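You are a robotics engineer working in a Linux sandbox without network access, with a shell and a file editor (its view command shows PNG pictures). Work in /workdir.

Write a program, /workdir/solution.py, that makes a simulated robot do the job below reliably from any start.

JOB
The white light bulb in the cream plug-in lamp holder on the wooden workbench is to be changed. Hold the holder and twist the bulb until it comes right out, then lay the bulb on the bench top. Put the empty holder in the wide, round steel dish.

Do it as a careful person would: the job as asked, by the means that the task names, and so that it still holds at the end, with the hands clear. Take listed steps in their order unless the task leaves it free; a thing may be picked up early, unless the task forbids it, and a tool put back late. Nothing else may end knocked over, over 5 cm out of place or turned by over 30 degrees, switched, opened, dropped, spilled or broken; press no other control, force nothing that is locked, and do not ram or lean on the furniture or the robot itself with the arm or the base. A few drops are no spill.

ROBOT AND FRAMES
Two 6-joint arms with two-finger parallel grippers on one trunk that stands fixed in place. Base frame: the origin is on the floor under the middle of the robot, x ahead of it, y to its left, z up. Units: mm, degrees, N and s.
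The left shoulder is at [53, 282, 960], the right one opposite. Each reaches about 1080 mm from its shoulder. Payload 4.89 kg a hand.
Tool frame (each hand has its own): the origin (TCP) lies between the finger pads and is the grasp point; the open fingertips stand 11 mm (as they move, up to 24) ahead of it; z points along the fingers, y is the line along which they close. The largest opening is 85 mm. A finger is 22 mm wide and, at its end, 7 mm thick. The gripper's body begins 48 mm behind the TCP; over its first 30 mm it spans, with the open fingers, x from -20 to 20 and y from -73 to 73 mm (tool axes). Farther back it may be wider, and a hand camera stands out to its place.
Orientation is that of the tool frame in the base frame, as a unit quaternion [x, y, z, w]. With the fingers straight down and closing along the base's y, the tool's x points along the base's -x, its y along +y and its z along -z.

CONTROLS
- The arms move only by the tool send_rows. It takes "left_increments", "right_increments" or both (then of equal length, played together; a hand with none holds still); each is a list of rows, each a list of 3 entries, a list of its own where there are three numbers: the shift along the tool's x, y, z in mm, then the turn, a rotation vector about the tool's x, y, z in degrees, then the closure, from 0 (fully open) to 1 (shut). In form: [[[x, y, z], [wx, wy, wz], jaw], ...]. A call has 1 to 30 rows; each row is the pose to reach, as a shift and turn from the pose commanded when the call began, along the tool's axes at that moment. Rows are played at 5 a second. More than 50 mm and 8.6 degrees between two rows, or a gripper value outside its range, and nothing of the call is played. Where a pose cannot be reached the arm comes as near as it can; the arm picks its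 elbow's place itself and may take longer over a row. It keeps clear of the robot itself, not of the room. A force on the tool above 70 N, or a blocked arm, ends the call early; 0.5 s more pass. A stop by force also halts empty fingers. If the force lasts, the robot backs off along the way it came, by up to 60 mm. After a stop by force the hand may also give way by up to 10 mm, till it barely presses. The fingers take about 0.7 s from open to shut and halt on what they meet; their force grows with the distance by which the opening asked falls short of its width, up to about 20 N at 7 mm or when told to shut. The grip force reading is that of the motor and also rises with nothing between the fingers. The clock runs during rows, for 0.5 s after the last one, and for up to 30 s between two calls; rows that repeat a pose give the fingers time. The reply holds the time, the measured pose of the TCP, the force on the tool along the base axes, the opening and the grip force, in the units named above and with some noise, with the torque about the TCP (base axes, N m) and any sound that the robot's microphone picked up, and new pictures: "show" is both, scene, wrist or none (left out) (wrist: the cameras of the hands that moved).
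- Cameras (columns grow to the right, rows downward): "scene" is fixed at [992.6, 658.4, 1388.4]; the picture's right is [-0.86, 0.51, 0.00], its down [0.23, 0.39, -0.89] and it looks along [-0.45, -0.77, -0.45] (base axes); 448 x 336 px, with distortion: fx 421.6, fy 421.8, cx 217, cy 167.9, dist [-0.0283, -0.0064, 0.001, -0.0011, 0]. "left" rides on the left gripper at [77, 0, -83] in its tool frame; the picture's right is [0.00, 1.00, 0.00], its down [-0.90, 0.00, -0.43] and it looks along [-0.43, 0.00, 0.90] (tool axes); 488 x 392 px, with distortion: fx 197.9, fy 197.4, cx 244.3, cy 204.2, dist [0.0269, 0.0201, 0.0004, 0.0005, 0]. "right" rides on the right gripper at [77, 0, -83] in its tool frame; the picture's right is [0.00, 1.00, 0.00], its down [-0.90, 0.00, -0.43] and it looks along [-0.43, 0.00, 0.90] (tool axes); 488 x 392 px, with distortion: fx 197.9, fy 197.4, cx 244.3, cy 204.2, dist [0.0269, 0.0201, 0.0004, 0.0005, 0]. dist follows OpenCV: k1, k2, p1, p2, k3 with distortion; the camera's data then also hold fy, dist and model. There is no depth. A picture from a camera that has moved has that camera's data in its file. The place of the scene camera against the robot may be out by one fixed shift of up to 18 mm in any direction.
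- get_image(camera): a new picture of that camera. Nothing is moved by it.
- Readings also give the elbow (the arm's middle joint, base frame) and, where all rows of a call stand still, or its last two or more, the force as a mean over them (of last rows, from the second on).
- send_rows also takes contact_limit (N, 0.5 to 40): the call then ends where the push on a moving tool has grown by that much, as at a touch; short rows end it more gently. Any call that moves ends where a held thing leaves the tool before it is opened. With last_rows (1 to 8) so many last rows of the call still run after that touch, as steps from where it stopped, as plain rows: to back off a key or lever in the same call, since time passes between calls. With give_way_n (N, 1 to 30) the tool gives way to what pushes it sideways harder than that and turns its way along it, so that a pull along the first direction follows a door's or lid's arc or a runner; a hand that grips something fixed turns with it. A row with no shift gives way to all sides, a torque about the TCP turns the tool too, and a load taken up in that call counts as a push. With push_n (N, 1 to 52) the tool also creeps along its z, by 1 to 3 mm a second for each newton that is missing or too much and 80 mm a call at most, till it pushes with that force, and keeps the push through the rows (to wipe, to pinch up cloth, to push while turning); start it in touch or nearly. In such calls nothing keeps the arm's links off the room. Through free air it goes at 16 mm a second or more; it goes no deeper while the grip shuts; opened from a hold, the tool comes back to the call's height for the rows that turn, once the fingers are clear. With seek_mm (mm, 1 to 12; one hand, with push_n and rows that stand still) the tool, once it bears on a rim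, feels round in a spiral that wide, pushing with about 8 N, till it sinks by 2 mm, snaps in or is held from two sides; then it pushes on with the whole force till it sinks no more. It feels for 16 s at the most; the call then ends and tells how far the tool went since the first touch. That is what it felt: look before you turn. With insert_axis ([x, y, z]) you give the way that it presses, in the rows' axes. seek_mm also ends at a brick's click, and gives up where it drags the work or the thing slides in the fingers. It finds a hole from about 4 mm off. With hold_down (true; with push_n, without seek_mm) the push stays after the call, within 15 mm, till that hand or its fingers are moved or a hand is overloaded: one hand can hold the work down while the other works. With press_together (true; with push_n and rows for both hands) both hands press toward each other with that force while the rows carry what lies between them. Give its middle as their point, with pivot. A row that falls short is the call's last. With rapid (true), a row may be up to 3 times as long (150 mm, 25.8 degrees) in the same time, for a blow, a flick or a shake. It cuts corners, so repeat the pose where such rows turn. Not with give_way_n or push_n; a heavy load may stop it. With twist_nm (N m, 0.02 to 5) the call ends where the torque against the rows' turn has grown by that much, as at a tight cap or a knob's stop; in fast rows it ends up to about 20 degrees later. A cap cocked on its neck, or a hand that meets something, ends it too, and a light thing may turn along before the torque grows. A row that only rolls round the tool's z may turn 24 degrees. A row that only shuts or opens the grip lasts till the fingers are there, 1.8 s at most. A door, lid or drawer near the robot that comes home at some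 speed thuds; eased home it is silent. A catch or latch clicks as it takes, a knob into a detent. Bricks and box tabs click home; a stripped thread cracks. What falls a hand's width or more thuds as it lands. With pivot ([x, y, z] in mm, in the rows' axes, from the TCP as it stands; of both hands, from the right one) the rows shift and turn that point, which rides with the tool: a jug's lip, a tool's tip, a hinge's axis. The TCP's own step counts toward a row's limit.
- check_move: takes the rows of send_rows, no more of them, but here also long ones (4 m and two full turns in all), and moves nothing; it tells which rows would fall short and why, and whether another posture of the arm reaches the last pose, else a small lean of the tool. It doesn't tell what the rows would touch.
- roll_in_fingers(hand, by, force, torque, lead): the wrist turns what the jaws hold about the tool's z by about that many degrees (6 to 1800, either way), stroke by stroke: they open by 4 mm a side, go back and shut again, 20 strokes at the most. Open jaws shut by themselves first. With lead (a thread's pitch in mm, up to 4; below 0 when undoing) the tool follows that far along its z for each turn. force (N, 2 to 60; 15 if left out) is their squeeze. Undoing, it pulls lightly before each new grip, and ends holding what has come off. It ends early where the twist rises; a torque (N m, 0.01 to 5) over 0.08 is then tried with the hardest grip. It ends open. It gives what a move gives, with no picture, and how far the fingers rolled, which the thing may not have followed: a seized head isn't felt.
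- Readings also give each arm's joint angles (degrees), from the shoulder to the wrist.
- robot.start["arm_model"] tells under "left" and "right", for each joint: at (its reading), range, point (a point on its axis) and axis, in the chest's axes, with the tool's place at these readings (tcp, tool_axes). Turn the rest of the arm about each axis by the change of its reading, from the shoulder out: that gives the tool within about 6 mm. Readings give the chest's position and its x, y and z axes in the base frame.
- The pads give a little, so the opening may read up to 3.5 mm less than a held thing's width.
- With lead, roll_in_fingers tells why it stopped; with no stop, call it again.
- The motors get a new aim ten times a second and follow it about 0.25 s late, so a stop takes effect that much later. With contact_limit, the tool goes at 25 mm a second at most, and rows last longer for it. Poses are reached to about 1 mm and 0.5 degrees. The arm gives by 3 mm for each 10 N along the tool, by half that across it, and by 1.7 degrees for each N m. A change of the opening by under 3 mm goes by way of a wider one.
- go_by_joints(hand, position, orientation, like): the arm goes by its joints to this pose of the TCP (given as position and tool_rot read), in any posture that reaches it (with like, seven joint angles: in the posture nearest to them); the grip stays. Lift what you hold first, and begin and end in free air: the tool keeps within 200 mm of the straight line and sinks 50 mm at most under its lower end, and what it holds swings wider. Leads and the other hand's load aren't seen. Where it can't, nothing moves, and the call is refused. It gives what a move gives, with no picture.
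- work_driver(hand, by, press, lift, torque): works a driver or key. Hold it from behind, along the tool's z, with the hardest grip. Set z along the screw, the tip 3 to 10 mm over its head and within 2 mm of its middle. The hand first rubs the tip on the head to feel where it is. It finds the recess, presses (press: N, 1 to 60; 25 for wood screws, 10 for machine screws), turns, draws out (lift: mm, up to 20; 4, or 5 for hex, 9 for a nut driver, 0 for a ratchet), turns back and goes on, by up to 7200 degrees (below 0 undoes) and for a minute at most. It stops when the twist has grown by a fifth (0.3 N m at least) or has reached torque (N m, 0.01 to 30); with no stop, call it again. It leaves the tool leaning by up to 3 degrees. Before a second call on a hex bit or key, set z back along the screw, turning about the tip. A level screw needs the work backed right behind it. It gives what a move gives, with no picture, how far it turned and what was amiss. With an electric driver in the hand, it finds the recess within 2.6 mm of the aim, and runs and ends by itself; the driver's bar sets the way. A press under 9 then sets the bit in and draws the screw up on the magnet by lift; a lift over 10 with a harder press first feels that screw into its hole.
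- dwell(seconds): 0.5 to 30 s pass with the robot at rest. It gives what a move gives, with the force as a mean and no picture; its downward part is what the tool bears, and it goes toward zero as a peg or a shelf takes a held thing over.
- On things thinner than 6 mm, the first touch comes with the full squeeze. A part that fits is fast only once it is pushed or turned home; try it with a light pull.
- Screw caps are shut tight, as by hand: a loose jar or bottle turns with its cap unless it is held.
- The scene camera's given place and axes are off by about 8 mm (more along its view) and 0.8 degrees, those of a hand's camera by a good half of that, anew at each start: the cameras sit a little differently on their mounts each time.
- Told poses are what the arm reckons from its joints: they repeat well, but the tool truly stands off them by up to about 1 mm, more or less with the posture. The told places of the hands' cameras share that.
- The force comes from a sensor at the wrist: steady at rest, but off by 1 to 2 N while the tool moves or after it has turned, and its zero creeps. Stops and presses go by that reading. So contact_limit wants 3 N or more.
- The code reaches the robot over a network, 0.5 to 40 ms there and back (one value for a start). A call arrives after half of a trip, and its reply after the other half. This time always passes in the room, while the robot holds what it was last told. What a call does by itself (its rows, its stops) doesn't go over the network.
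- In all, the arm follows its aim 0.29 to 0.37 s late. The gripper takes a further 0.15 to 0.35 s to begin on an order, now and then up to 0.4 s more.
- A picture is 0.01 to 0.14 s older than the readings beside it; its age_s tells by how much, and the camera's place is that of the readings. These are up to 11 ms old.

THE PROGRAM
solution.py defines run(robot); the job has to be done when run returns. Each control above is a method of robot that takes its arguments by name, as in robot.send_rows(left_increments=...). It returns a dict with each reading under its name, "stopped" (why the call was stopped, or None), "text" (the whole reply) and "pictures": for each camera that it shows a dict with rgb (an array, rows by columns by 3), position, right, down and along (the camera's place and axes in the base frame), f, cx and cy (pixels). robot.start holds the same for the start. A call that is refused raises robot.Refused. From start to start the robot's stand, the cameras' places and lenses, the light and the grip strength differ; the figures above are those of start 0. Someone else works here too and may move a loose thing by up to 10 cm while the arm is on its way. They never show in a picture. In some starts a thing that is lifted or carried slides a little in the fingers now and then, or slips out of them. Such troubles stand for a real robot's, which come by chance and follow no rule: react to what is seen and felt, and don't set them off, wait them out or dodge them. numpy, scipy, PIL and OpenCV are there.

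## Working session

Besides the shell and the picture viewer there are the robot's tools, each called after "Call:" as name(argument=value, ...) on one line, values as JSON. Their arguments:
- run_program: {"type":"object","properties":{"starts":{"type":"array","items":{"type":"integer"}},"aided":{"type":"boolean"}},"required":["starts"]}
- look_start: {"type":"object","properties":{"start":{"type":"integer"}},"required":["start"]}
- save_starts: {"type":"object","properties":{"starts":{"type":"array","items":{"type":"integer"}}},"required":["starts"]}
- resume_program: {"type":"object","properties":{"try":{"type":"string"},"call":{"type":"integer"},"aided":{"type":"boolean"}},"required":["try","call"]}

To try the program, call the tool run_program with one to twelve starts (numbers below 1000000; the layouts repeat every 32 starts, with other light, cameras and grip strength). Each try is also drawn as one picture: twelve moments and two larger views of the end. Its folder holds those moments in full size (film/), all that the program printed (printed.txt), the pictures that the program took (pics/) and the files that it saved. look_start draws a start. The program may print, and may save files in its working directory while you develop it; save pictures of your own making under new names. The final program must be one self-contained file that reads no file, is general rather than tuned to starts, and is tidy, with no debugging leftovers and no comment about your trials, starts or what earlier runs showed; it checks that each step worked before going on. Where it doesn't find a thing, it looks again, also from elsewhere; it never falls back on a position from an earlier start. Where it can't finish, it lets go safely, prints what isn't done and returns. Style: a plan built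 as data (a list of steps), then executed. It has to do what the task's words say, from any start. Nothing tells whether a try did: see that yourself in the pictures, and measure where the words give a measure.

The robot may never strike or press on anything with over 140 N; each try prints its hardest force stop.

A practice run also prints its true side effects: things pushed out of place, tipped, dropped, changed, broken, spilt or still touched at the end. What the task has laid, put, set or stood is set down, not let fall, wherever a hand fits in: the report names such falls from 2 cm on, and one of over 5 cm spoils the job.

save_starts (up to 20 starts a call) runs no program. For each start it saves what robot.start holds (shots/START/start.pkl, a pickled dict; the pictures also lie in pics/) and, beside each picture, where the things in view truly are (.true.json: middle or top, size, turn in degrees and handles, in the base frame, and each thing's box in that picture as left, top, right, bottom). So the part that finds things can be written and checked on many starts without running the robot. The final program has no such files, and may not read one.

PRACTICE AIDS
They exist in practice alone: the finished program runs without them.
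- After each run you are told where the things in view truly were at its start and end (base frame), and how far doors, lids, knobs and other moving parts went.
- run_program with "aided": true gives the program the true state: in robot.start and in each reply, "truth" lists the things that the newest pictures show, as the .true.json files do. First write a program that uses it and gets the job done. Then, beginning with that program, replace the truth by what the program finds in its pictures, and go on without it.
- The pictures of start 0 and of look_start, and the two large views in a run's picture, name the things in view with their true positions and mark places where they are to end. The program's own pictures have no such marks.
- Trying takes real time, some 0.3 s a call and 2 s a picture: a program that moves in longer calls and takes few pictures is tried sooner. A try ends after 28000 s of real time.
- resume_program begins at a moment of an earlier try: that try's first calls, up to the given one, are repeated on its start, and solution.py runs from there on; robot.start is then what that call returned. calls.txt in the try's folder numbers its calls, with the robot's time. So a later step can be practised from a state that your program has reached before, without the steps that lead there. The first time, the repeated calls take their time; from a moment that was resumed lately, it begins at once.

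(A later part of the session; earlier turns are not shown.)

```bash
cd /workdir; sed -n 280,315p src/g_job.py; cat src/e_bench.py
```

```text
        raise Lost(f"the {shape.name} is nowhere to be seen")

    def still_there(self, thing, hand):
        """A fresh, close measure of a thing that should be lying where it was seen."""
        view = self.look(hand)
        seen = max((refine(thing, [view], mm, mm, resting_on(self.bench.height)) for mm in (2.5, 5.0)),
                   key=lambda fit: fit.match)
        if seen.match < self.FITS_LYING:
            self.ruled_out.append(self.lying.pop(thing.shape))
            raise Trouble(f"the {thing.shape.name} is not where it was seen")
        self.lying[thing.shape], self.last_seen[thing.shape] = seen, seen.middle()
        return seen

    def measure_load(self, hand, cameras):
        """See how a thing sits in a hand now, as it may slide there. Tells how far it has shifted."""
        views = [self.look(camera, at_load_of=hand) for camera in cameras]
        before, pose = self.load(hand), self.pose(hand)
        seen = in_fingers(before, views, *pose, self.opening(hand))
        if seen.match < self.FITS_HELD:
            self.take_anew(hand)
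        self.held[hand] = seen.seen_from(*pose)
        return seen.shift_from(before)

    def dish_shows_holder(self):
        views = self.close_look(self.lying[DISH].origin)
        dish = refine(self.lying[DISH], views, 4.0, 2.0, resting_on(self.bench.height))
        return dish.match > self.FITS_LYING and any(
            holder.match > self.FITS_LYING and lies_in(holder, dish)
            for holder in search(HOLDER, views, self.bench, dish.origin, 45.0))

    def bulb_shows_in_holder(self, keeper):
        lamp = self.load(keeper)
        bulb = refine(Thing(BULB, lamp.at(3), lamp.axis), [self.look(keeper, at_load_of=keeper)], 4.0, 3.0,
                      lambda rows: 0.002 * norm(flat(rows.origin - lamp.origin, lamp.axis)) ** 2)
        return bulb.match > self.FITS_AS_PART

# ---------------------------------------------------------------- the bench

class Bench:
    """The bench top: its height, and a map of where it is bare wood."""

    CELL = 4.0
    CORNER = np.array([400.0, -700.0])
    PLACES = CORNER + CELL * np.dstack(np.mgrid[:225, :350])
    CLUTTER = 35.0      # how high whatever is not bare wood is taken to stand

    def __init__(self, pairs):
        """pairs: for each camera, two views from above. Bare wood has the last word on the height."""
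        views = [view for pair in pairs for view in pair]
        self.bare = np.zeros(self.PLACES.shape[:2], bool)
        self.height = self._level(pairs, self.PLACES[::2, ::2].reshape(-1, 2), np.arange(600.0, 1060.0, 4.0))
        self._map(views)
        wood = self.PLACES[self.distance > 12]
        if len(wood) < 500:
            raise Trouble("too little of the bench top is in sight")
        self.height = self._level(pairs, wood[::1 + len(wood) // 20000], self.height + np.arange(-30, 8, 0.5))
        self._map(views)

    @staticmethod
    def _level(pairs, places, heights):
        """The height at which the two views of each pair show the same grain at these places."""
        def likeness(height):
            points, total = np.column_stack([places, np.full(len(places), height)])[None], 0.0
            for pair in pairs:
                seen = pair[0].shows(points) & pair[1].shows(points)
                a, b = (view.sample(view.grain, points)[seen] for view in pair)
                total += a @ b / np.sqrt((a @ a + 10) * (b @ b + 10)) * np.sqrt(seen.mean())
            return total
        return max(heights, key=likeness)

    def _from_above(self, view):
        """The view's colours on the map, and where on the map it looks down on the bench."""
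        points = np.dstack([self.PLACES, np.full(self.bare.shape, self.height)])
        steep = unit(view.position - points)[..., 2] > 0.7
        return (cv2.GaussianBlur(view.sample(view.log_rgb, points), (0, 0), 0.8),
                ndimage.binary_erosion(view.shows(points) & steep, iterations=3))

    def wood(self, view):
        """The colour of bare wood in a view: where the map knows none, that of its lighter parts."""
        colour, seen = self._from_above(view)
        if np.sum(seen & self.bare) > 300:
            return np.median(colour[seen & self.bare], 0)
        colours = view.log_rgb[::4, ::4].reshape(-1, 3)
        return np.median(colours[colours.mean(1) > np.percentile(colours.mean(1), 90) - 0.4], 0)

    def _map(self, views):
        """Renew the map wherever these views show the bench from above."""
        shown, taken = np.zeros_like(self.bare), np.zeros_like(self.bare)
        for view in views:
            colour, seen = self._from_above(view)
            colour -= self.wood(view)
            light = colour.mean(2)
            odd = (norm(np.diff(colour, axis=2)) > 0.11) | (light < -0.6) | (np.hypot(*np.gradient(light)) > 0.045)
            labels, _ = ndimage.label(odd & seen, np.ones((3, 3)))
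            extents = [max(s.stop - s.start for s in box) for box in ndimage.find_objects(labels)]
            taken |= np.array([0, *extents])[labels] * self.CELL > 32
            shown |= seen
        self._set_bare(np.where(shown, ~taken, self.bare))

    def mark_taken(self, point):
        self._set_bare(self.bare & (norm(self.PLACES - point[:2]) > 20))

    def _set_bare(self, bare):
        self.bare, self.distance = bare, ndimage.distance_transform_edt(bare) * self.CELL

    def room(self, points):
        """How far it is from under these points to the nearest place that is not bare."""
        cells = np.rint((points[..., :2] - self.CORNER) / self.CELL).astype(int)
        cells = np.clip(cells, 0, np.array(self.bare.shape) - 1)
        return self.distance[cells[..., 0], cells[..., 1]]

    def over_top(self, balls):
        return (balls[..., 2] - balls[..., 3]).min(-1) - self.height

    def in_clutter(self, balls):
        """By how many mm in all these balls reach into what may stand on the bench."""
        above = np.maximum(balls[..., 2] - self.height - self.CLUTTER, 0)
        return np.maximum(balls[..., 3] + 4 - np.hypot(self.room(balls), above), 0).sum(-1)

    def inward(self, points):
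        """How far these points lie behind the bench's front edge."""
        return points[..., 0] - np.percentile(self.PLACES[self.distance > 12][:, 0], 0.5) + 12


def search(shape, views, bench, near=None, within=170.0, keep=4):
    """Where a shape may be resting, anywhere or near a place, the best-fitting pose first."""
    places = bench.PLACES[::2, ::2].reshape(-1, 2)
    if near is not None:
        places = places[norm(places - near[:2]) < within]
    pale = [view.pale(bench.wood(view), shape.darkest) for view in views]
    around = heading([0, 90, 180, 270]) / 2
    spots = np.array([(s, *(shape.radius(s) * offset)) for s in shape.inside for offset in around])

    def good_sight(middles):
        """For each view, whether it looks down on these places with nothing in the way."""
        fringe = middles[:, None] + 80 * around
        return np.array([view.shows(fringe).all(1) & (unit(view.position - middles)[:, 2] > 0.7) for view in views])

    def over_views(sight, values):
        return (sight * np.array(values)).sum(0) / (sight.sum(0) + 1e-6)

    def paleness(sight, points):
        return over_views(sight, [view.sample(image, points).mean(1) for view, image in zip(views, pale)])

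    def colour_bonus(sight, origin, axis):
        return shape.colour * paleness(sight, origin[:, None] + axis[:, None] * spots[:, :1] + spots[:, 1:])

    def edge_score(view, origin, axis):
        points, pieces = (a[:, ::2] for a in outline(shape, origin, axis, view.position))
        found, lengths = view.agreement(points, pieces, 3.0)
        return (found * view.shows(points)).sum(1) / lengths.sum(1)

    found = []
    for (rise, slope), under in product(shape.rests, (0,) if near is None else (0, DISH_FLOOR)):
        level = bench.height + under + rise + shape.middle * np.sin(np.radians(slope))
        middles = np.column_stack([places, np.full(len(places), level)])
        middles = middles[paleness(good_sight(middles), middles[:, None] + shape.radius(shape.middle) * around) > 0.3]
        if not len(middles):
            continue
        sight = good_sight(middles)
        for azimuth in range(0, 360, 360 if abs(slope) == 90 else 12 if slope > 0 else 30):
            axis = np.broadcast_to(heading(azimuth, slope), middles.shape)
            origin = middles - axis * shape.middle
            score = over_views(sight, [edge_score(view, origin, axis) for view in views]) \
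                + colour_bonus(sight, origin, axis)
            found += [Thing(shape, origin[i], axis[i], score[i]) for i in np.argsort(-score)[:12] if sight[:, i].any()]
    fitted = []
    for thing in distinct(found, 6 * keep):
        sight = good_sight(thing.middle()[None])
        thing = refine(thing, [view for view, good in zip(views, sight) if good], 4.0, 6.0,
                       resting_on(bench.height), rounds=10, tries=150)
        thing.match += colour_bonus(sight, thing.origin[None], thing.axis[None])[0] - 0.08 * (sight.sum() < 2)
        fitted.append(thing)
    return distinct(fitted, keep)


def distinct(things, count):
    """The best-fitting few that differ in place or direction."""
    chosen = []
    for thing in sorted(things, key=lambda t: -t.match):
        if len(chosen) < count and all(norm(thing.middle() - other.middle()) > 14
                                       or dot(thing.axis, other.axis) < 0.8 for other in chosen):
            chosen.append(thing)
    return chosen
```

```bash
cd /workdir; cat src/f_rig.py; cat src/c_things.py
```

```text
# ---------------------------------------------------------------- moving

class Rig:
    """The robot and what it knows of its surroundings. It moves only where there is room."""

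    ROWS_PER_CALL, DEGREES_PER_ROW = 25, 5.5
    LINK_ROOM = 55.0            # how high the arm's links stay over the bench top, whatever stands on it
    DETOURS = ((12, 0), (25, 0), (45, 0), (80, 0), (130, 0), (80, 70), (130, 120), (200, 0), (200, 120),
               (300, 160))      # up from the lower end of a way, and toward the robot

    def __init__(self, robot):
        self.robot = robot
        self.readings = dict(robot.start)
        self.chest = np.array(robot.start["chest position"])
        self.arms = {hand: Arm(robot.start["arm_model"][hand], self.chest) for hand in HANDS}
        self.camera_shift = {hand: np.zeros(3) for hand in HANDS}
        self.closure = dict.fromkeys(HANDS, 0.0)
        self.bench = None
        self.held = {}          # hand: the thing in it, in its tool frame
        self.gripped_at = {}    # hand: the opening at which it took hold of that
        self.lying = {}         # shape: the thing, for what is known to lie on the bench
        self.last_seen = {}     # shape: where to look for it first

    # readings

    def pose(self, hand):
        return (np.array(self.readings[hand + "_position"], float),
                Rotation.from_quat(self.readings[hand + "_tool_rot"]).as_matrix())

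    def joints(self, hand):
        return np.array(self.readings[hand + "_joint angles"], float)[Arm.JOINTS]

    def opening(self, hand):
        return min(self.readings[hand + "_gripper_width"], FULL_OPENING)

    def hand_with(self, shape):
        return next((hand for hand, thing in self.held.items() if thing.shape is shape), None)

    def load(self, hand):
        """The thing in a hand, in the base frame."""
        return self.held[hand].carried(*self.pose(hand))

    def tool(self, hand, loaded=True):
        """A hand as it is now, as balls in its tool frame."""
        load = [self.held[hand].balls()] if loaded and hand in self.held else []
        return np.vstack([hand_balls(self.opening(hand)), *load])

    def body(self, hand, loaded=True):
        links = self.arms[hand].forward(self.joints(hand)[None])[2][0]
        return np.vstack([place_balls(self.tool(hand, loaded), *self.pose(hand)), links])

    def call(self, control, **arguments):
        """Use one of the robot's controls, and make sure afterwards that nothing held is gone."""
        try:
            reply = getattr(self.robot, control)(**arguments)
        except self.robot.Refused as refusal:
            raise Trouble(f"{control} was refused: {refusal}") from None
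        self.readings.update(reply)
        stop = reply.get("stopped") or ""
        for hand in list(self.held):
            if self.opening(hand) < 0.65 * self.gripped_at[hand] or f"({hand} hand): the held thing left" in stop:
                raise Trouble(f"the {self.let_go(hand).shape.name} is gone from the {hand} hand")
        return reply

    def take_hold(self, hand, thing):
        """Note that a hand has shut on a thing."""
        self.lying.pop(thing.shape, None)
        self.held[hand], self.gripped_at[hand] = thing.seen_from(*self.pose(hand)), self.opening(hand)

    def let_go(self, hand):
        """Note that a hand no longer holds its thing."""
        thing = self.load(hand)
        del self.held[hand]
        self.last_seen[thing.shape] = thing.middle()
        return thing

    def look(self, hand, at_load_of=None):
        """A picture from a hand's camera. What is held counts as being in the way, unless it is looked at."""
        picture = self.call("get_image", camera=hand)["pictures"][hand]
        return View(picture, self.pose(hand)[1] @ self.camera_shift[hand],
                    np.vstack([self.body(each, each != at_load_of) for each in HANDS]))

    # room

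    def clear_of_things(self, balls, ignore=None):
        things = [thing.balls() for shape, thing in self.lying.items() if shape is not ignore]
        return gap(balls, np.vstack(things)) if things else np.full(len(balls), np.inf)

    def hindrance(self, hand, position, axes, tool, height=Bench.CLUTTER, partner=None, apart=15.0, ignore=None):
        """What speaks against rows of poses; infinite where they are out of reach or too tight.

        height: the least room over the bench top; apart: the least room to the partner's balls,
        which are those of the other arm as it stands unless others are given.
        """
        q, spare = self.arms[hand].solve(position, axes)
        cost = unless(spare > 0) + 0.6 * np.maximum(14 - spare, 0)
        rows = np.flatnonzero(spare > 0)
        if len(rows):
            balls = self.arms[hand].body(q[rows], tool)
            partner = self.body(OTHER[hand]) if partner is None else partner[rows]
            cost[rows] += unless(gap(balls, partner) > apart) \
                + unless(self.clear_of_things(balls, ignore) > min(height, 12))
            if self.bench:
                cost[rows] += unless(self.bench.over_top(balls) > height) + 0.25 * self.bench.in_clutter(balls) \
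                    + unless(self.bench.over_top(balls[:, len(tool):]) > self.LINK_ROOM)
        return cost

    def bodies(self, hand, position, axes, tool):
        return self.arms[hand].body(self.arms[hand].solve(position, axes)[0], tool)

    # moves

    def follow(self, hand, positions, axes, **limits):
        """Play rows of poses. Tells whether a touch that was asked for ended them early."""
        for first in range(0, len(positions), self.ROWS_PER_CALL):
            part = slice(first, first + self.ROWS_PER_CALL)
            here, facing = self.pose(hand)
            turns = Rotation.from_matrix(facing.T @ axes[part]).as_rotvec(degrees=True)
            rows = [[shift.tolist(), rotation.tolist(), self.closure[hand]]
                    for shift, rotation in zip((positions[part] - here) @ facing, turns)]
            stop = self.call("send_rows", **{hand + "_increments": rows + rows[-1:]}, **limits)["stopped"]
            if stop and limits and "as was asked" in stop:
                return True
            if stop:
                raise Trouble(f"the {hand} hand was stopped: {stop}")
            here, facing = self.pose(hand)
            if norm(here - positions[part][-1]) > 8 or degrees_apart(facing, axes[part][-1]) > 5:
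                raise Trouble(f"the {hand} hand did not get where it was sent")
        return False

    def leg(self, hand, start, end, step):
        """Poses along a straight line, turning the way that the joints can follow."""
        arm = self.arms[hand]
        first, last = (arm.solve(position[None], axes[None])[0] for position, axes in (start, end))
        last[:, 5] -= 360 * np.round((last[:, 5] - first[:, 5]) / 360) * (degrees_apart(start[1], end[1]) < 10)
        t = np.linspace(0, 1, 200)
        positions, axes = start[0] + col(t) * (end[0] - start[0]), arm.forward(first + col(t) * (last - first))[1]
        rows = np.maximum(norm(np.diff(positions, axis=0)) / step,
                          degrees_apart(axes[:-1], axes[1:]) / self.DEGREES_PER_ROW).cumsum()
        chosen = 1 + np.searchsorted(rows, np.linspace(0, rows[-1], int(rows[-1] + 1.9))[1:])
        return positions[chosen], axes[chosen]

    def travel(self, hand, position, axes):
        """Go through free air: straight if there is room, else up, across and down, as low as will do."""
        arm, tool, (here, facing) = self.arms[hand], self.tool(hand), self.pose(hand)
        if norm(position - here) < 3 and degrees_apart(facing, axes) < 1.5:
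            return
        step, height = (18.0, Bench.CLUTTER - 3) if hand in self.held else (30.0, Bench.CLUTTER + 10)
        partner = self.body(OTHER[hand])
        q, spare = arm.solve(np.array([here, position]), np.array([facing, axes]))
        least_spare, apart = min(spare[0], 0) - 1, min(gap(arm.body(q, tool), partner).min() - 3, 15)
        low = min(here[2], position[2])
        for corners in [[here, position]] + [[np.array([x - back, y, max(z, low + up)]) for x, y, z in (here, position)]
                                             for up, back in self.DETOURS]:
            stops = [(here, facing), (corners[0], facing), (corners[1], axes), (position, axes)]
            legs = [self.leg(hand, start, end, step) for start, end in zip(stops, stops[1:])]
            across = self.bodies(hand, np.vstack([corners[0], legs[1][0]]), np.vstack([facing[None], legs[1][1]]), tool)
            if self.clear_of_things(across).min() < 8 or (self.bench and self.bench.over_top(across).min() < height):
                continue
            positions, turns = (np.concatenate(parts) for parts in zip(*legs))
            q, spare = arm.solve(positions, turns)
            if spare.min() > least_spare and np.abs(np.diff(q, axis=0)).max(initial=0) < 25 \
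                    and gap(arm.body(q, tool), partner).min() > apart:
                self.follow(hand, positions, turns)
                return
        raise Trouble(f"there is no free way for the {hand} hand")

    def feel(self, hand, position, axes=None, force=6.0, step=5.0):
        """Go slowly and straight. Tells whether the hand touched something on the way."""
        start = self.pose(hand)
        end = (position, start[1] if axes is None else axes)
        return self.follow(hand, *self.leg(hand, start, end, step), contact_limit=force)

    def back_off(self, hand, distance):
        position, axes = self.pose(hand)
        return self.feel(hand, position - axes[:, 2] * distance, force=8.0)

    def order_opening(self, hand, opening):
        """Have the fingers open so far during the moves to come."""
        self.closure[hand] = float(np.clip(1 - opening / FULL_OPENING, 0, 1))

    def set_fingers(self, hand, opening):
        """Open the fingers so far; 0 shuts them with full force. Tells where they halt."""
        self.order_opening(hand, opening)
        self.call("send_rows", **{hand + "_increments": [[[0, 0, 0], [0, 0, 0], self.closure[hand]]] * 3})
        return self.opening(hand)


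# ---------------------------------------------------------------- the things

@dataclass(frozen=True, eq=False)
class Shape:
    """A body of revolution. Places on it are (distance along the axis, radius) in mm."""
    name: str
    profile: tuple          # its solid outline
    flanks: tuple           # straight stretches of the outline: (from, to, points to sample)
    rims: tuple             # sharp circular edges: (place, points to sample)
    globe: bool             # whether it ends in the bulb's globe
    rests: tuple            # how it may lie: (height of the origin, slope of the axis), the usual way first
    middle: float           # where along the axis it is said to be
    inside: tuple           # where along the axis its colour shows
    darkest: float          # how much darker than the wood it may look (logarithm)
    colour: float           # how much its being paler than the wood adds to a match
    sure: float             # the least match, colour included, that counts as having found it
    grips: tuple = ()       # ways to pick it up, the usual one first: (place on the axis, opening to spare)
    gripped: tuple = ()     # the stretches of the axis by which it can be held

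    def radius(self, s):
        return np.interp(s, *np.transpose(self.profile), left=0.0, right=0.0)


# Holder and bulb share one origin, the middle of the holder's mouth; the axis points to the globe.
GLOBE_AT, GLOBE_RADIUS = 54.5, 30.0
PLUG_AT, COLLAR_AT, PINS_AT = -50.0, -9.0, -81.0
THREAD_PITCH = 3.6
DISH_RADIUS, DISH_HEIGHT, DISH_FLOOR = 74.0, 42.0, 12.0

_PLUG, _COLLAR = ((-63.5, 16.9), (-30.0, 16.6)), ((-26.0, 19.9), (0.0, 20.8))
_CAP, _CONE = ((-10.5, 12.5), (5.0, 12.8)), ((5.1, 14.0), (45.0, 28.2))
_GLOBE = tuple((GLOBE_AT + GLOBE_RADIUS * np.sin(a), GLOBE_RADIUS * np.cos(a))
               for a in np.radians(range(-10, 91, 10)))
_HOLDER_FLANKS = ((*_PLUG, 10), (_PLUG[1], _COLLAR[0], 2), (*_COLLAR, 8))
_HOLDER_STRETCHES = ((-63.5, -30.0), (-26.0, 0.0))
_HOLDER_RIMS = ((_PLUG[0], 16), (_COLLAR[1], 20), ((0.0, 13.6), 12))

HOLDER = Shape("holder", _PLUG + _COLLAR, _HOLDER_FLANKS, _HOLDER_RIMS, globe=False,
               rests=((21, 4), (0, -90)), middle=-38.0, inside=(-55, -35, -12), darkest=1.2, colour=0.1, sure=0.52,
               grips=((PLUG_AT, 20), (PLUG_AT, 8), (COLLAR_AT, 10)), gripped=_HOLDER_STRETCHES)
BULB = Shape("bulb", _CAP + _CONE + _GLOBE, ((*_CONE, 9), (*_CAP, 4)), ((_CAP[0], 10), (_CONE[0], 10)), globe=True,
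             rests=((15, 16), (53, -25), (80, -65), (85, -90)), middle=GLOBE_AT, inside=(20, 40, GLOBE_AT),
             darkest=0.7, colour=0.3, sure=0.72, grips=((GLOBE_AT, 25), (GLOBE_AT, 10)),
             gripped=((GLOBE_AT, GLOBE_AT),))
LAMP = Shape("lamp", _PLUG + _COLLAR + _CONE + _GLOBE, (*_HOLDER_FLANKS, (*_CONE, 9)), _HOLDER_RIMS, globe=True,
             rests=((28, 9),), middle=GLOBE_AT, inside=(-13, 20, 40, GLOBE_AT), darkest=0.7, colour=0.3, sure=0.74,
             grips=((PLUG_AT, 20), (PLUG_AT, 8), (PLUG_AT + 8, 8)), gripped=_HOLDER_STRETCHES)
DISH = Shape("dish", ((0.0, 60.0), (2.0, 60.0)), (), (((DISH_HEIGHT, DISH_RADIUS), 48),), globe=False,
             rests=((0, 90),), middle=1.0, inside=(1,), darkest=2.5, colour=0.3, sure=0.72)


@dataclass
class Thing:
    """A shape at a place, or at rows of places: in the base frame or, while held, in a tool's frame."""
    shape: Shape
    origin: np.ndarray
    axis: np.ndarray
    match: float = 0.0

    def at(self, s):
        return self.origin + self.axis * col(s)

    def middle(self):
        return self.at(self.shape.middle)

    def carried(self, position, axes):
        return Thing(self.shape, position + apply(axes, self.origin), apply(axes, self.axis), self.match)

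    def seen_from(self, position, axes):
        return self.carried(-apply(inverse(axes), position), inverse(axes))

    def shift_from(self, other):
        """How far its ends lie from those of another pose of it."""
        ends = [self.shape.profile[0][0], self.shape.profile[-1][0]]
        return norm(self.at(ends) - other.at(ends)).max()

    def underside(self):
        s, r = np.transpose(self.shape.profile)
        rise = self.axis[..., 2:]
        return (self.origin[..., 2:] + s * rise - r * np.sqrt(np.maximum(1 - rise ** 2, 0))).min(-1)

    def balls(self):
        if self.shape is DISH:
            return np.array([(*(self.at(DISH_HEIGHT - down) + (DISH_RADIUS - inward) * heading(azimuth)), 8)
                             for down, inward in ((7, 4), (21, 8)) for azimuth in range(0, 360, 10)])
        places = [] if self.shape is BULB else [(PINS_AT + 8, 11), (-55, 18), (-38, 17), (-14, 22)]
        places += [(-2, 14), (20, 20), (GLOBE_AT, GLOBE_RADIUS)] if self.shape.globe else []
        return np.array([(*self.at(s), r) for s, r in places])
```

```bash
cd /workdir; cat src/a_geometry.py src/b_robot_model.py
```

```text
"""Twist the bulb out of a plug-in lamp holder, lay it on the bench and put the holder in the dish.

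One hand picks the lamp up by its holder and holds it low over the bench. The other hand twists the
bulb out and lays it on bare wood. The holder then goes into the dish, by way of the other hand if
the first does not reach it.

Things are found by fitting their outlines to the pictures of the hand cameras, and are measured
again before each grip and after each carry. The steps are listed in PLAN, at the end of the file.
Units are mm, degrees and N.
"""

from dataclasses import dataclass
from itertools import product
from typing import Callable

import cv2
import numpy as np
from scipy import ndimage
from scipy.spatial.transform import Rotation

HANDS = ("left", "right")
OTHER = {"left": "right", "right": "left"}
SIDE = {"left": 1, "right": -1}
UP = np.array([0.0, 0.0, 1.0])


class Trouble(Exception):
    """A step did not work out; the plan looks again and goes on from what it finds."""
    weight = 1      # how much of the plan's patience it uses up


class Lost(Trouble):
    """A thing has been looked for all over the bench, in vain."""
    weight = 4


# ---------------------------------------------------------------- geometry
# All helpers take single vectors or stacks of them. A pose is (position, 3 x 3 axes).

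def norm(v):
    return np.linalg.norm(v, axis=-1)


def dot(a, b):
    return np.sum(a * b, axis=-1)


def col(x):
    return np.asarray(x)[..., None]


def unit(v):
    return np.asarray(v) / col(np.maximum(norm(v), 1e-9))


def flat(v, axis=UP):
    """The part of v that is square to the axis."""
    return v - axis * col(dot(v, axis))


def turn(axis, degrees):
    return Rotation.from_rotvec(axis * col(degrees), degrees=True).as_matrix()


def apply(axes, v):
    return (axes @ col(v))[..., 0]


def inverse(axes):
    return np.swapaxes(axes, -1, -2)


def angle_about(axis, a, b):
    return np.degrees(np.arctan2(dot(axis, np.cross(a, b)), dot(flat(a, axis), b)))


def angle_between(a, b):
    return np.degrees(np.arctan2(norm(np.cross(a, b)), dot(a, b)))


def heading(azimuth, elevation=0.0):
    a, e = np.broadcast_arrays(np.radians(azimuth), np.radians(elevation))
    return np.stack([np.cos(a) * np.cos(e), np.sin(a) * np.cos(e), np.sin(e)], -1)


def slope_of(v):
    return np.degrees(np.arcsin(np.clip(v[..., 2], -1, 1)))


def frame(z, x):
    """Axes with this z, and with x as near to the given one as can be."""
    z = unit(z)
    z, x = np.broadcast_arrays(z, unit(flat(x, z)))
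    return np.stack([x, np.cross(z, x), z], -1)


def pointing(azimuth, dip):
    """Tool axes with the fingers closing level; a dip over 90 brings the camera uppermost."""
    return frame(heading(azimuth, -dip), heading(azimuth, -dip - 90))


def degrees_apart(a, b):
    return np.degrees(Rotation.from_matrix(inverse(a) @ b).magnitude())


def grid(*values):
    """Every combination of the values, as one array for each."""
    return [g.ravel().astype(float) for g in np.meshgrid(*values, indexing="ij")]


def cheapest(cost, surcharge):
    """The index with the least cost + surcharge(indices), or None where all are infinite."""
    order, best, lowest = np.argsort(cost), None, np.inf
    for rows in np.array_split(order, 1 + len(order) // 150):
        if not len(rows) or cost[rows[0]] >= lowest:
            break
        total = cost[rows] + surcharge(rows)
        if total.min() < lowest:
            best, lowest = rows[total.argmin()], total.min()
    return best


def unless(allowed):
    """An infinite cost wherever something is not allowed."""
    return np.where(allowed, 0.0, np.inf)


# ---------------------------------------------------------------- the robot's shape

FULL_OPENING = 85.0
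EASY_REACH = 880.0      # how far ahead a hand can still point straight down, turned any way
CAMERA_AT = np.array([77.0, 0.0, -83.0])


def fingertip(opening):
    """How far the fingertips stand ahead of the TCP; they swing forward as they shut."""
    return np.sqrt(57.1 ** 2 - (opening / 2 - 4.9) ** 2) - 32.2


def hand_balls(opening):
    """The hand as balls (x, y, z, radius) in the tool frame."""
    tip, half = fingertip(opening), opening / 2
    balls = [(84, 0, -95, 27), (-42, 0, -98, 28), (0, 0, -115, 42), (0, 0, -150, 42), (0, 0, -190, 44)]
    for side in (-1, 1):
        balls += [(x, side * (half + 3.5), tip - z, 4.5) for x in (-7, 0, 7) for z in range(4, 37, 8)]
        for x in (-7, 7):
            balls += [(x, side * (half + 11), tip - 46, 12), (x, side * (half + 21), tip - 48, 11),
                      (x, side * (half / 2 + 9), tip - 63, 12), (x, side * (half / 2 + 44), tip - 68, 12),
                      (x, side * 58, -76, 13)]
        balls.append((0, side * 18, -70, 24))
    return np.array(balls, float)


# What a hand sweeps when it rolls all the way round its z with the globe between its fingers.
ROLLING_HAND = np.array([(*(out * heading(azimuth))[:2], z, radius) for azimuth in range(0, 360, 20)
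                         for out, z, radius in ((82, -95, 22), (60, -62, 15), (52, -28, 13), (38, 12, 6))]
                        + [(0, 0, -150, 40), (0, 0, -190, 42)])


class Arm:
    """Kinematics of one six-joint arm in its working posture: elbow up, wrist not flipped."""

    JOINTS = [0, 1, 3, 4, 5, 6]

    def __init__(self, model, chest):
        self.q0 = np.array(model["at"])[self.JOINTS]
        self.limits = np.array(model["range"])[self.JOINTS]
        self.points = np.array(model["point"])[self.JOINTS] + chest
        self.axes = unit(np.array(model["axis"])[self.JOINTS])
        self.tcp = np.array(model["tcp"]) + chest
        self.tool = frame(model["tool_axes"][2], np.array(model["tool_axes"][0]))
        self.wrist = self.points[5] - flat(self.points[5] - self.points[4], self.axes[4])

    def forward(self, q):
        """The tool's pose and the arm's links as balls, for rows of joint angles."""
        axes, shift, joints = np.eye(3), np.zeros((len(q), 3)), []
        marks = [*self.points[:5], self.wrist]
        for point, mark, axis, angle in zip(self.points, marks, self.axes, (q - self.q0).T):
            joints.append(apply(axes, mark) + shift)
            step = turn(axis, angle)
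            shift, axes = shift + apply(axes, point - apply(step, point)), axes @ step
        elbow, first, second, third = joints[2:]
        links = [(elbow + (first - elbow) * t, 45) for t in np.linspace(0.2, 0.85, 5)]
        links += [(elbow, 75), (first, 68), ((first + second) / 2, 48), (second, 70),
                  ((second + third) / 2, 48), (third, 65)]
        balls = np.stack([np.column_stack([c, np.full(len(q), r)]) for c, r in links], 1)
        return apply(axes, self.tcp) + shift, axes @ self.tool, balls

    def solve(self, position, axes):
        """Joint angles for rows of poses, and the degrees to spare (below 0: out of reach)."""
        P, A, n = self.points, self.axes, self.axes[1]
        moved = axes @ self.tool.T
        wrist = position + apply(moved, self.wrist - self.tcp) - P[0]
        offset = dot(self.wrist - P[0], n) / np.maximum(norm(flat(wrist)), 1.0)
        side = np.sign(angle_about(A[0], self.wrist - P[0], n))
        swing = angle_about(A[0], n, wrist) + side * np.degrees(np.arccos(np.clip(offset, -1, 1)))
        back = turn(A[0], -swing)
        last = apply(back @ moved, A[5])
        fifth = unit(np.cross(n, last)) * np.sign(dot(np.cross(n, A[5]), A[4]))
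        total = angle_about(n, A[4], fifth)
        pitched = turn(n, total)
        goal = flat(apply(back, wrist) + P[0] - apply(pitched, self.wrist - P[3]) - P[1], n)
        upper, fore = flat(P[2] - P[1], n), flat(P[3] - P[2], n)
        cosine = (dot(goal, goal) - dot(upper, upper) - dot(fore, fore)) / (2 * norm(upper) * norm(fore))
        bend = np.degrees(np.arccos(np.clip(cosine, -1, 1))) - angle_about(n, upper, fore)
        lift = angle_about(n, upper + apply(turn(n, bend), fore), goal)
        yaw = angle_about(A[4], A[5], apply(inverse(pitched), last))
        rest = inverse(pitched @ turn(A[4], yaw)) @ back @ moved
        roll = angle_about(A[5], A[4], apply(rest, A[4]))
        q = self.q0 + np.stack([swing, lift, bend * dot(A[2], n), (total - lift - bend) * dot(A[3], n),
                                yaw, roll], -1)
        middle = self.limits.mean(1)
        q = (q - middle + 180) % 360 - 180 + middle
        spare = np.minimum(q - self.limits[:, 0], self.limits[:, 1] - q).min(-1)
        return q, np.minimum(spare - 5, np.minimum(q[..., 2] - 14, 72 - np.abs(q[..., 4] - 90)))

    def body(self, q, tool):
        """The arm and the tool's balls in the base frame, for rows of joint angles."""
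        position, axes, links = self.forward(q)
        return np.concatenate([place_balls(tool, position, axes), links], 1)


def place_balls(balls, position, axes):
    centres = position[..., None, :] + balls[:, :3] @ inverse(axes)
    return np.concatenate([centres, np.broadcast_to(balls[:, 3:], (*centres.shape[:-1], 1))], -1)


def gap(a, b):
    """The least distance between two sets of balls."""
    return np.min([(norm(a[..., :3] - ball[..., None, :3]) - a[..., 3] - ball[..., 3:]).min(-1)
                   for ball in np.moveaxis(b, -2, 0)], 0)
```

```bash
cd /workdir; cat src/d_vision.py; cat dev/hook.py
```

```text
# ---------------------------------------------------------------- seeing

class View:
    """One picture from a hand's camera, with its edges and with what the robot hides in it."""

    BLURS = (0.0, 1.2, 2.5, 5.0)

    def __init__(self, picture, shift, robot_balls):
        self.position = np.array(picture["position"]) + shift
        self.axes = np.array([picture["right"], picture["down"], picture["along"]], np.float32).T
        self.lens = np.array([[picture["f"], 0, picture["cx"]],
                              [0, picture.get("fy", picture["f"]), picture["cy"]], [0, 0, 1]], np.float32)
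        self.dist = np.array(picture.get("dist", np.zeros(5)), np.float32)
        self.log_rgb = np.log(picture["rgb"].astype(np.float32) + 12)
        grey = self.log_rgb.mean(2)
        self.grain = np.tanh(40 * (cv2.GaussianBlur(grey, (0, 0), 0.8) - cv2.GaussianBlur(grey, (0, 0), 2.5)))
        self.edges = self._edges()
        self.depth = self._depth(robot_balls)

    def _edges(self):
        """Edge strength from 0 to 1, as a vector at twice the edge normal's angle, at each blur."""
        smooth = cv2.GaussianBlur(self.log_rgb, (0, 0), 0.8)
        grey = smooth.mean(2, keepdims=True)
        smooth = grey + 2 * (cv2.GaussianBlur(smooth, (0, 0), 0.8) - cv2.GaussianBlur(grey, (0, 0), 0.8)[..., None])
        gx, gy = (cv2.Sobel(smooth, cv2.CV_32F, dx, 1 - dx, scale=1 / 8) for dx in (1, 0))
        xx, yy, xy = (gx * gx).mean(2), (gy * gy).mean(2), (gx * gy).mean(2)
        shading = sum(cv2.GaussianBlur(g, (0, 0), 3.5) ** 2 for g in (gx, gy)).mean(2)
        sharp = np.clip(1.25 * (1 - shading / (xx + yy + 1e-9)), 0, 1)
        field = np.dstack([xx - yy, 2 * xy]) * col(sharp / (cv2.dilate(xx + yy, np.ones((5, 5))) + 0.018 ** 2))
        return [cv2.GaussianBlur(field, (0, 0), blur) * np.hypot(1, blur) if blur else field
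                for blur in self.BLURS]

    def _depth(self, balls):
        """For each pixel, how far its ray goes before it meets one of the balls."""
        rows, columns = self.log_rgb.shape[:2]
        pixels = np.dstack(np.meshgrid(np.arange(1, columns, 3.0), np.arange(1, rows, 3.0)))
        rays = cv2.undistortPoints(pixels.reshape(-1, 1, 2), self.lens, self.dist)[:, 0]
        rays = unit(np.column_stack([rays, np.ones(len(rays))])) @ self.axes.T
        centres = balls[:, :3] - self.position
        outside = norm(centres) > balls[:, 3] + 5
        centres, radii = centres[outside], balls[outside, 3]
        along = rays @ centres.T
        inside = (radii + 1) ** 2 - dot(centres, centres) + along ** 2
        reach = np.where((inside > 0) & (along > 0), along - np.sqrt(np.abs(inside)), 9999.0).min(1)
        depth = cv2.erode(reach.reshape(pixels.shape[:2]).astype(np.float32), np.ones((2, 2)))
        return cv2.resize(depth, (columns, rows), interpolation=cv2.INTER_NEAREST)

    def pale(self, wood, darkest):
        """From 0 to 1, how much each pixel looks white, cream or grey beside this wood."""
        colour = cv2.GaussianBlur(self.log_rgb, (0, 0), 1.2) - wood
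        green, blue = np.moveaxis(np.diff(colour, axis=2), 2, 0)
        signs = [(green + blue - 0.02) / 0.14, (0.6 - green - blue) / 0.1,
                 (0.1 - np.abs(blue - 1.2 * green)) / 0.04, (colour.mean(2) + darkest) / 0.2]
        return np.clip(np.min(signs, 0), 0, 1)

    def project(self, points):
        """Columns and rows of base-frame points; those outside the lens's field land far off."""
        local = (points - self.position).astype(np.float32) @ self.axes
        ahead = np.maximum(local[..., 2], 1e-2)
        x, y = np.clip(local[..., 0] / ahead, -3, 3), np.clip(local[..., 1] / ahead, -3, 3)
        k1, k2, p1, p2, k3 = self.dist
        r = np.minimum(x * x + y * y, 3)
        gain = 1 + r * (k1 + r * (k2 + r * k3))
        return (self.lens[0, 2] + self.lens[0, 0] * (x * gain + 2 * p1 * x * y + p2 * (r + 2 * x * x)),
                self.lens[1, 2] + self.lens[1, 1] * (y * gain + 2 * p2 * x * y + p1 * (r + 2 * y * y)))

    def sample(self, image, points):
        return cv2.remap(image, *self.project(points), cv2.INTER_LINEAR)

    def shows(self, points):
        depth = cv2.remap(self.depth, *self.project(points), cv2.INTER_NEAREST)
        return depth > norm(points - self.position)

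    def agreement(self, points, pieces, slack):
        """How many pixels of these line pieces lie on edges, give or take `slack` mm, and their lengths."""
        u, v = self.project(points)
        du, dv = self.project(points + pieces)
        du, dv = du - u, dv - v
        pixels = slack * self.lens[0, 0] / norm(points[0, 0] - self.position)
        level = int(np.argmin(np.abs(np.array(self.BLURS) - pixels)))
        edge, length = cv2.remap(self.edges[level], u, v, cv2.INTER_LINEAR), np.hypot(du, dv) + 1e-4
        return (edge[..., 0] * (dv * dv - du * du) - edge[..., 1] * 2 * du * dv) / length, length


def outline(shape, origin, axis, eye):
    """A shape's outline as seen from the eye, as points and short line pieces, for rows of its poses."""
    origin, axis = origin[:, None].astype(np.float32), axis[:, None].astype(np.float32)
    to_eye = eye.astype(np.float32) - origin
    along, off = dot(to_eye, axis), norm(flat(to_eye, axis)) + 1e-3
    front = unit(flat(to_eye, axis))
    side = np.cross(axis, front)
    parts = []

    def circle(centre, radius, u, v, count, near_weight=1.0, far_weight=1.0):
        angles = np.linspace(0, 2 * np.pi, count, endpoint=False, dtype=np.float32)
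        cos, sin = col(np.cos(angles)), col(np.sin(angles))
        length = 2 * np.pi * radius / count * np.where(cos > 0, near_weight, far_weight)
        parts.append((centre + radius * (u * cos + v * sin), (v * cos - u * sin) * length))

    for (s0, r0), (s1, r1), count in shape.flanks:
        slope = (r1 - r0) / (s1 - s0)
        s = col(s0 + (s1 - s0) * (np.arange(count, dtype=np.float32) + 0.5) / count)
        cos = col(np.clip((r0 + slope * (along - s0)) / off, -1, 1))
        for sign in (-1, 1):
            out = front * cos + side * sign * np.sqrt(1 - cos ** 2)
            points = origin + axis * s + out * (r0 + slope * (s - s0))
            piece = (axis + slope * out) * (s1 - s0) / count * (np.abs(cos) < 1)
            parts.append((points, np.broadcast_to(piece, points.shape)))
    for (s, r), count in shape.rims:
        # Rims seen edge-on fall on one line, which is to count only once.
        opened = col(np.minimum(np.abs(along - s) / off * 4, 1))
        circle(origin + axis * s, r, front, side, count, opened if r < shape.radius(s) - 3 else 1.0, opened)
    if shape.globe:
        ray = to_eye - axis * GLOBE_AT
        near = GLOBE_RADIUS / col(np.maximum(norm(ray), GLOBE_RADIUS + 1))
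        circle(origin + axis * GLOBE_AT + ray * near ** 2, GLOBE_RADIUS * np.sqrt(1 - near ** 2),
               side, np.cross(unit(ray), side), 36)
    return [np.concatenate(arrays, 1) for arrays in zip(*parts)]


def in_sight(thing, points, view):
    """Which of a thing's outline points neither the thing itself nor the robot hides."""
    steps = np.array([0, 3, 6, 10, 15, 22, 30, 40, 52, 66, 82, 100, 125])
    ray = points[:, None] + unit(view.position - points)[:, None] * col(steps) - thing.origin
    depth = thing.shape.radius(dot(ray, thing.axis)) - norm(flat(ray, thing.axis))
    return (depth[:, 1:] < 0.6).all(1) & ((depth[:, 0] < 0.3) | (dot(ray[:, 0], thing.axis) < 2)) \
        & view.shows(points[None])[0]


def climb(score, start, spread, rounds, tries):
    """Maximise score(rows of parameters, share of the spread that is left) by sampling."""
    random = np.random.default_rng(0)
    mean, cover = np.array(start, float), np.diag(np.square(spread, dtype=float))
    for _ in range(rounds):
        samples = random.multivariate_normal(mean, cover, tries)
        samples[0] = mean
        share = np.sqrt(np.mean(np.diag(cover) / np.square(spread)))
        best = samples[np.argsort(-score(samples, share))[:tries // 10]]
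        cover = 0.3 * cover + 0.7 * (best - mean).T @ (best - mean) / len(best)
        mean = best.mean(0)
    return mean


def match(shape, origin, axis, views, slack):
    """How well rows of poses fit the views, from 0 to about 1; the more outline shows, the better.

    The first row decides what is hidden.
    """
    on_edges, in_all = np.zeros(len(origin)), np.full(len(origin), 1.0)
    for view in views:
        points, pieces = outline(shape, origin, axis, view.position)
        seen = in_sight(Thing(shape, origin[0], axis[0]), points[0], view)
        if seen.any():
            found, lengths = view.agreement(points[:, seen], pieces[:, seen], slack)
            on_edges += found.sum(1)
            in_all += 0.6 * lengths.sum(1) + 70 * view.lens[0, 0] / norm(origin[0] - view.position)
    return on_edges / in_all


def refine(thing, views, mm, degrees, misfit, rounds=16, tries=250):
    """The pose near the given one that best fits the views, less what `misfit` holds against it."""
    shape, across = thing.shape, frame(thing.axis, np.array([0.6, 0.8, 0.1]))[:, :2]
    pivot = np.mean([shape.profile[0][0], shape.profile[-1][0]])

    def poses(x):
        axis = unit(thing.axis + np.radians(x[:, 3:]) @ across.T)
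        return Thing(shape, thing.at(pivot) + x[:, :3] - axis * pivot, axis)

    def score(x, share):
        rows = poses(x)
        return match(shape, rows.origin, rows.axis, views, 0.4 * mm * share) - misfit(rows)

    best = poses(climb(score, np.zeros(5), [mm] * 3 + [degrees] * 2, rounds, tries)[None])
    quality = match(shape, best.origin, best.axis, views, 0.0) - misfit(best)
    return Thing(shape, best.origin[0], best.axis[0], float(quality[0]))


def resting_on(height, above=16.0):
    """A misfit for poses that sink into the bench, or float higher than something flat on it."""
    def misfit(rows):
        air = rows.underside() - height
        tipped = 60 * (1 - rows.axis[:, 2] ** 2) if rows.shape is DISH else 0.0
        return 0.004 * (air - np.clip(air, -2, above)) ** 2 + tipped
    return misfit


def in_fingers(before, views, position, axes, opening):
    """How a held thing sits now. A slide shifts it a little, but may swing it far round the pads."""
    shape, closing = before.shape, axes[:, 1]
    pads = position + axes[:, 2] * (fingertip(opening) - 16)
    stretch = min(shape.gripped, key=lambda ends: abs(2 * shape.radius(np.mean(ends)) - 1 - opening))

    def misfit(rows):
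        off = rows.at(np.clip(dot(pads - rows.origin, rows.axis), *stretch)) - pads
        changed = np.minimum(angle_between(rows.axis, before.axis) / 20, 1)
        return 0.012 * (off @ closing) ** 2 + 0.004 * np.maximum(norm(off) - 17, 0) ** 2 \
            + 20 * (rows.axis @ closing) ** 2 + (0.1 if shape is BULB else 0.02) * changed

    place = np.clip(dot(pads - before.origin, before.axis), *stretch)
    gripped = pads + flat(before.at(place) - pads, closing)
    steps = sorted(range(-14, 15, 2), key=abs)
    shifts = np.column_stack(grid(steps, (0,), steps)) @ axes.T
    guesses = []
    for swing in range(-128, 129, 4):
        axis = np.tile(turn(closing, swing) @ unit(flat(before.axis, closing)), (len(shifts), 1))
        rows = Thing(shape, gripped + shifts - axis * place, axis)
        score = match(shape, rows.origin, axis, views, 1.0) - misfit(rows)
        guesses.append(Thing(shape, rows.origin[score.argmax()], axis[0], score.max()))
    guesses = [before, guesses[len(guesses) // 2]] + sorted(guesses, key=lambda thing: -thing.match)[:7]
    return max((refine(guess, views, 2.0, 2.5, misfit, 12, 150) for guess in guesses), key=lambda thing: thing.match)


def camera_shift(shots):
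    """Where a hand's camera truly sits, in the tool frame, from how it sees its own finger pads.

    shots: (view, tool position, tool axes, opening) for pictures with nothing between the fingers.
    """
    def pad_edges(opening):
        tip, half = fingertip(opening), opening / 2
        lines = np.array([[(-11.3, half, tip - 30), (-11.3, half, tip - 6)],
                          [(-7, half, tip - 0.9), (3, half, tip - 0.9)],
                          [(7.7, half + 1.5, tip - 0.3), (7.7, half + 5.5, tip - 0.3)]])
        pieces = [(a + (b - a) * t, unit(b - a)) for side in (-1, 1) for a, b in lines * [1, side, 1]
                  for t in np.linspace(0, 1, 5)]
        return np.swapaxes(pieces, 0, 1)

    def score(shifts, share):
        total = -0.001 * dot(shifts, shifts)
        for view, position, axes, opening in shots:
            points, pieces = pad_edges(opening)
            placed = position + (points - shifts[:, None]) @ axes.T
            found, lengths = view.agreement(placed, pieces @ axes.T, 1.6 * share)
            total = total + (found / lengths).mean(1) / len(shots)
        return total

    return climb(score, np.zeros(3), [4.0] * 3, 14, 300)



# ======== development hook
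import pickle as _pk, time as _tm, traceback as _tb
np.set_printoptions(precision=1,suppress=True,linewidth=200)
_LOG=[];_TXT=[];_TR={};_J=[None]
_N={'lamp':('plug-in lamp holder',-40.),'holder':('plug-in lamp holder',-40.),'bulb':('light bulb',35.),'dish':('steel parts dish',21.)}
def _p(*a): _TXT.append('%6.1f '%_J[0].readings.get('time_s',0)+' '.join(str(x) for x in a))
def _err(t):
    n,s=_N[t.shape.name]
    e='' if n not in _TR else ' err %s'%(t.at(s)-np.array(_TR[n]['centre']))
    return '%s m=%.2f at %s az %.0f sl %.0f%s'%(t.shape.name,t.match,t.at(s),np.degrees(np.arctan2(t.axis[1],t.axis[0])),slope_of(t.axis),e)
_call=Rig.call
def _c(self,control,**a):
    _J[0]=self
    try: return _call(self,control,**a)
    finally:
        r=self.readings; _J.append(0)
        for t in r.get('truth') or []: _TR[t['name']]=t
        tag='/'.join(f.name for f in _tb.extract_stack() if f.name in Job.__dict__ or f.name in('travel','feel','back_off','set_fingers'))
        if control=='get_image':
            _LOG.append(dict(tag=tag,cam=a['camera'],pic=r['pictures'][a['camera']],state={k:v for k,v in r.items() if k not in('pictures','text')},held={h:(t.shape.name,t.origin,t.axis) for h,t in self.held.items()},shift=dict(self.camera_shift)))
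            _p('#%d PIC'%(len(_J)-1),len(_LOG)-1,tag,a['camera'],[(t['name'][-6:],t['centre'],t.get('tilt')) for t in r.get('truth') or [] if t['name'] in ('plug-in lamp holder','light bulb','steel parts dish')])
        else:
            h='left' if 'left_increments' in a or a.get('hand')=='left' else 'right'; P,R=self.pose(h)
            _p('#%d'%(len(_J)-1),control[:4],tag,h,len(a.get(h+'_increments',[])),P,'z',np.round(R[:,2]*10),'w',r[h+'_gripper_width'],'q',self.joints(h).round(),'F',r.get(h+'_wrist_force'),(r.get('stopped') or '')[:90],r['text'][r['text'].find('sound'):][:80].replace('\n',' ') if 'sound' in r['text'] else '')
Rig.call=_c
_search,_refine,_cs=search,refine,camera_shift
_in=[0]
def search(shape,views,*a,**k):
    t=_tm.time(); _in[0]=1; F=_search(shape,views,*a,**k); _in[0]=0
    _p('SEARCH %.1fs'%(_tm.time()-t),' | '.join(_err(f) for f in F[:3])); return F
def refine(*a,**k):
    f=_refine(*a,**k)
    if not _in[0]: _p('FIT',_err(f))
    return f
_inf=in_fingers
def in_fingers(*a):
    _in[0]=1; f=_inf(*a); _in[0]=0; _p("FIT",_err(f),"shift %.0f"%f.shift_from(a[0])); return f
def camera_shift(s):
    x=_cs(s); _p('SHIFT',x); return x
def _timed(n):
    f=globals()[n]
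    def g(*a,**k):
        t=_tm.time(); r=f(*a,**k); _p('PLAN',n,'%.1fs'%(_tm.time()-t),None if r is None else r[0]); return r
    globals()[n]=g
for _n in('plan_grasp','plan_twisting','plan_hand_over','plan_set_down'): _timed(_n)
_att=attempt
def attempt(goal,act,job):
    _J[0]=job; _p('STEP',goal,'bench',job.bench and job.bench.height); ok=_att(goal,act,job); _p('TROUBLE' if ok else 'OK'); return ok
_run=run
def run(robot):
    try: _run(robot)
    finally:
        open('full.txt','w').write('\n'.join(_TXT)+'\n'); b=_J[0].bench
        _pk.dump(dict(log=_LOG,start=robot.start,bench=b and (b.height,b.bare)),open('log.pkl','wb'))
```

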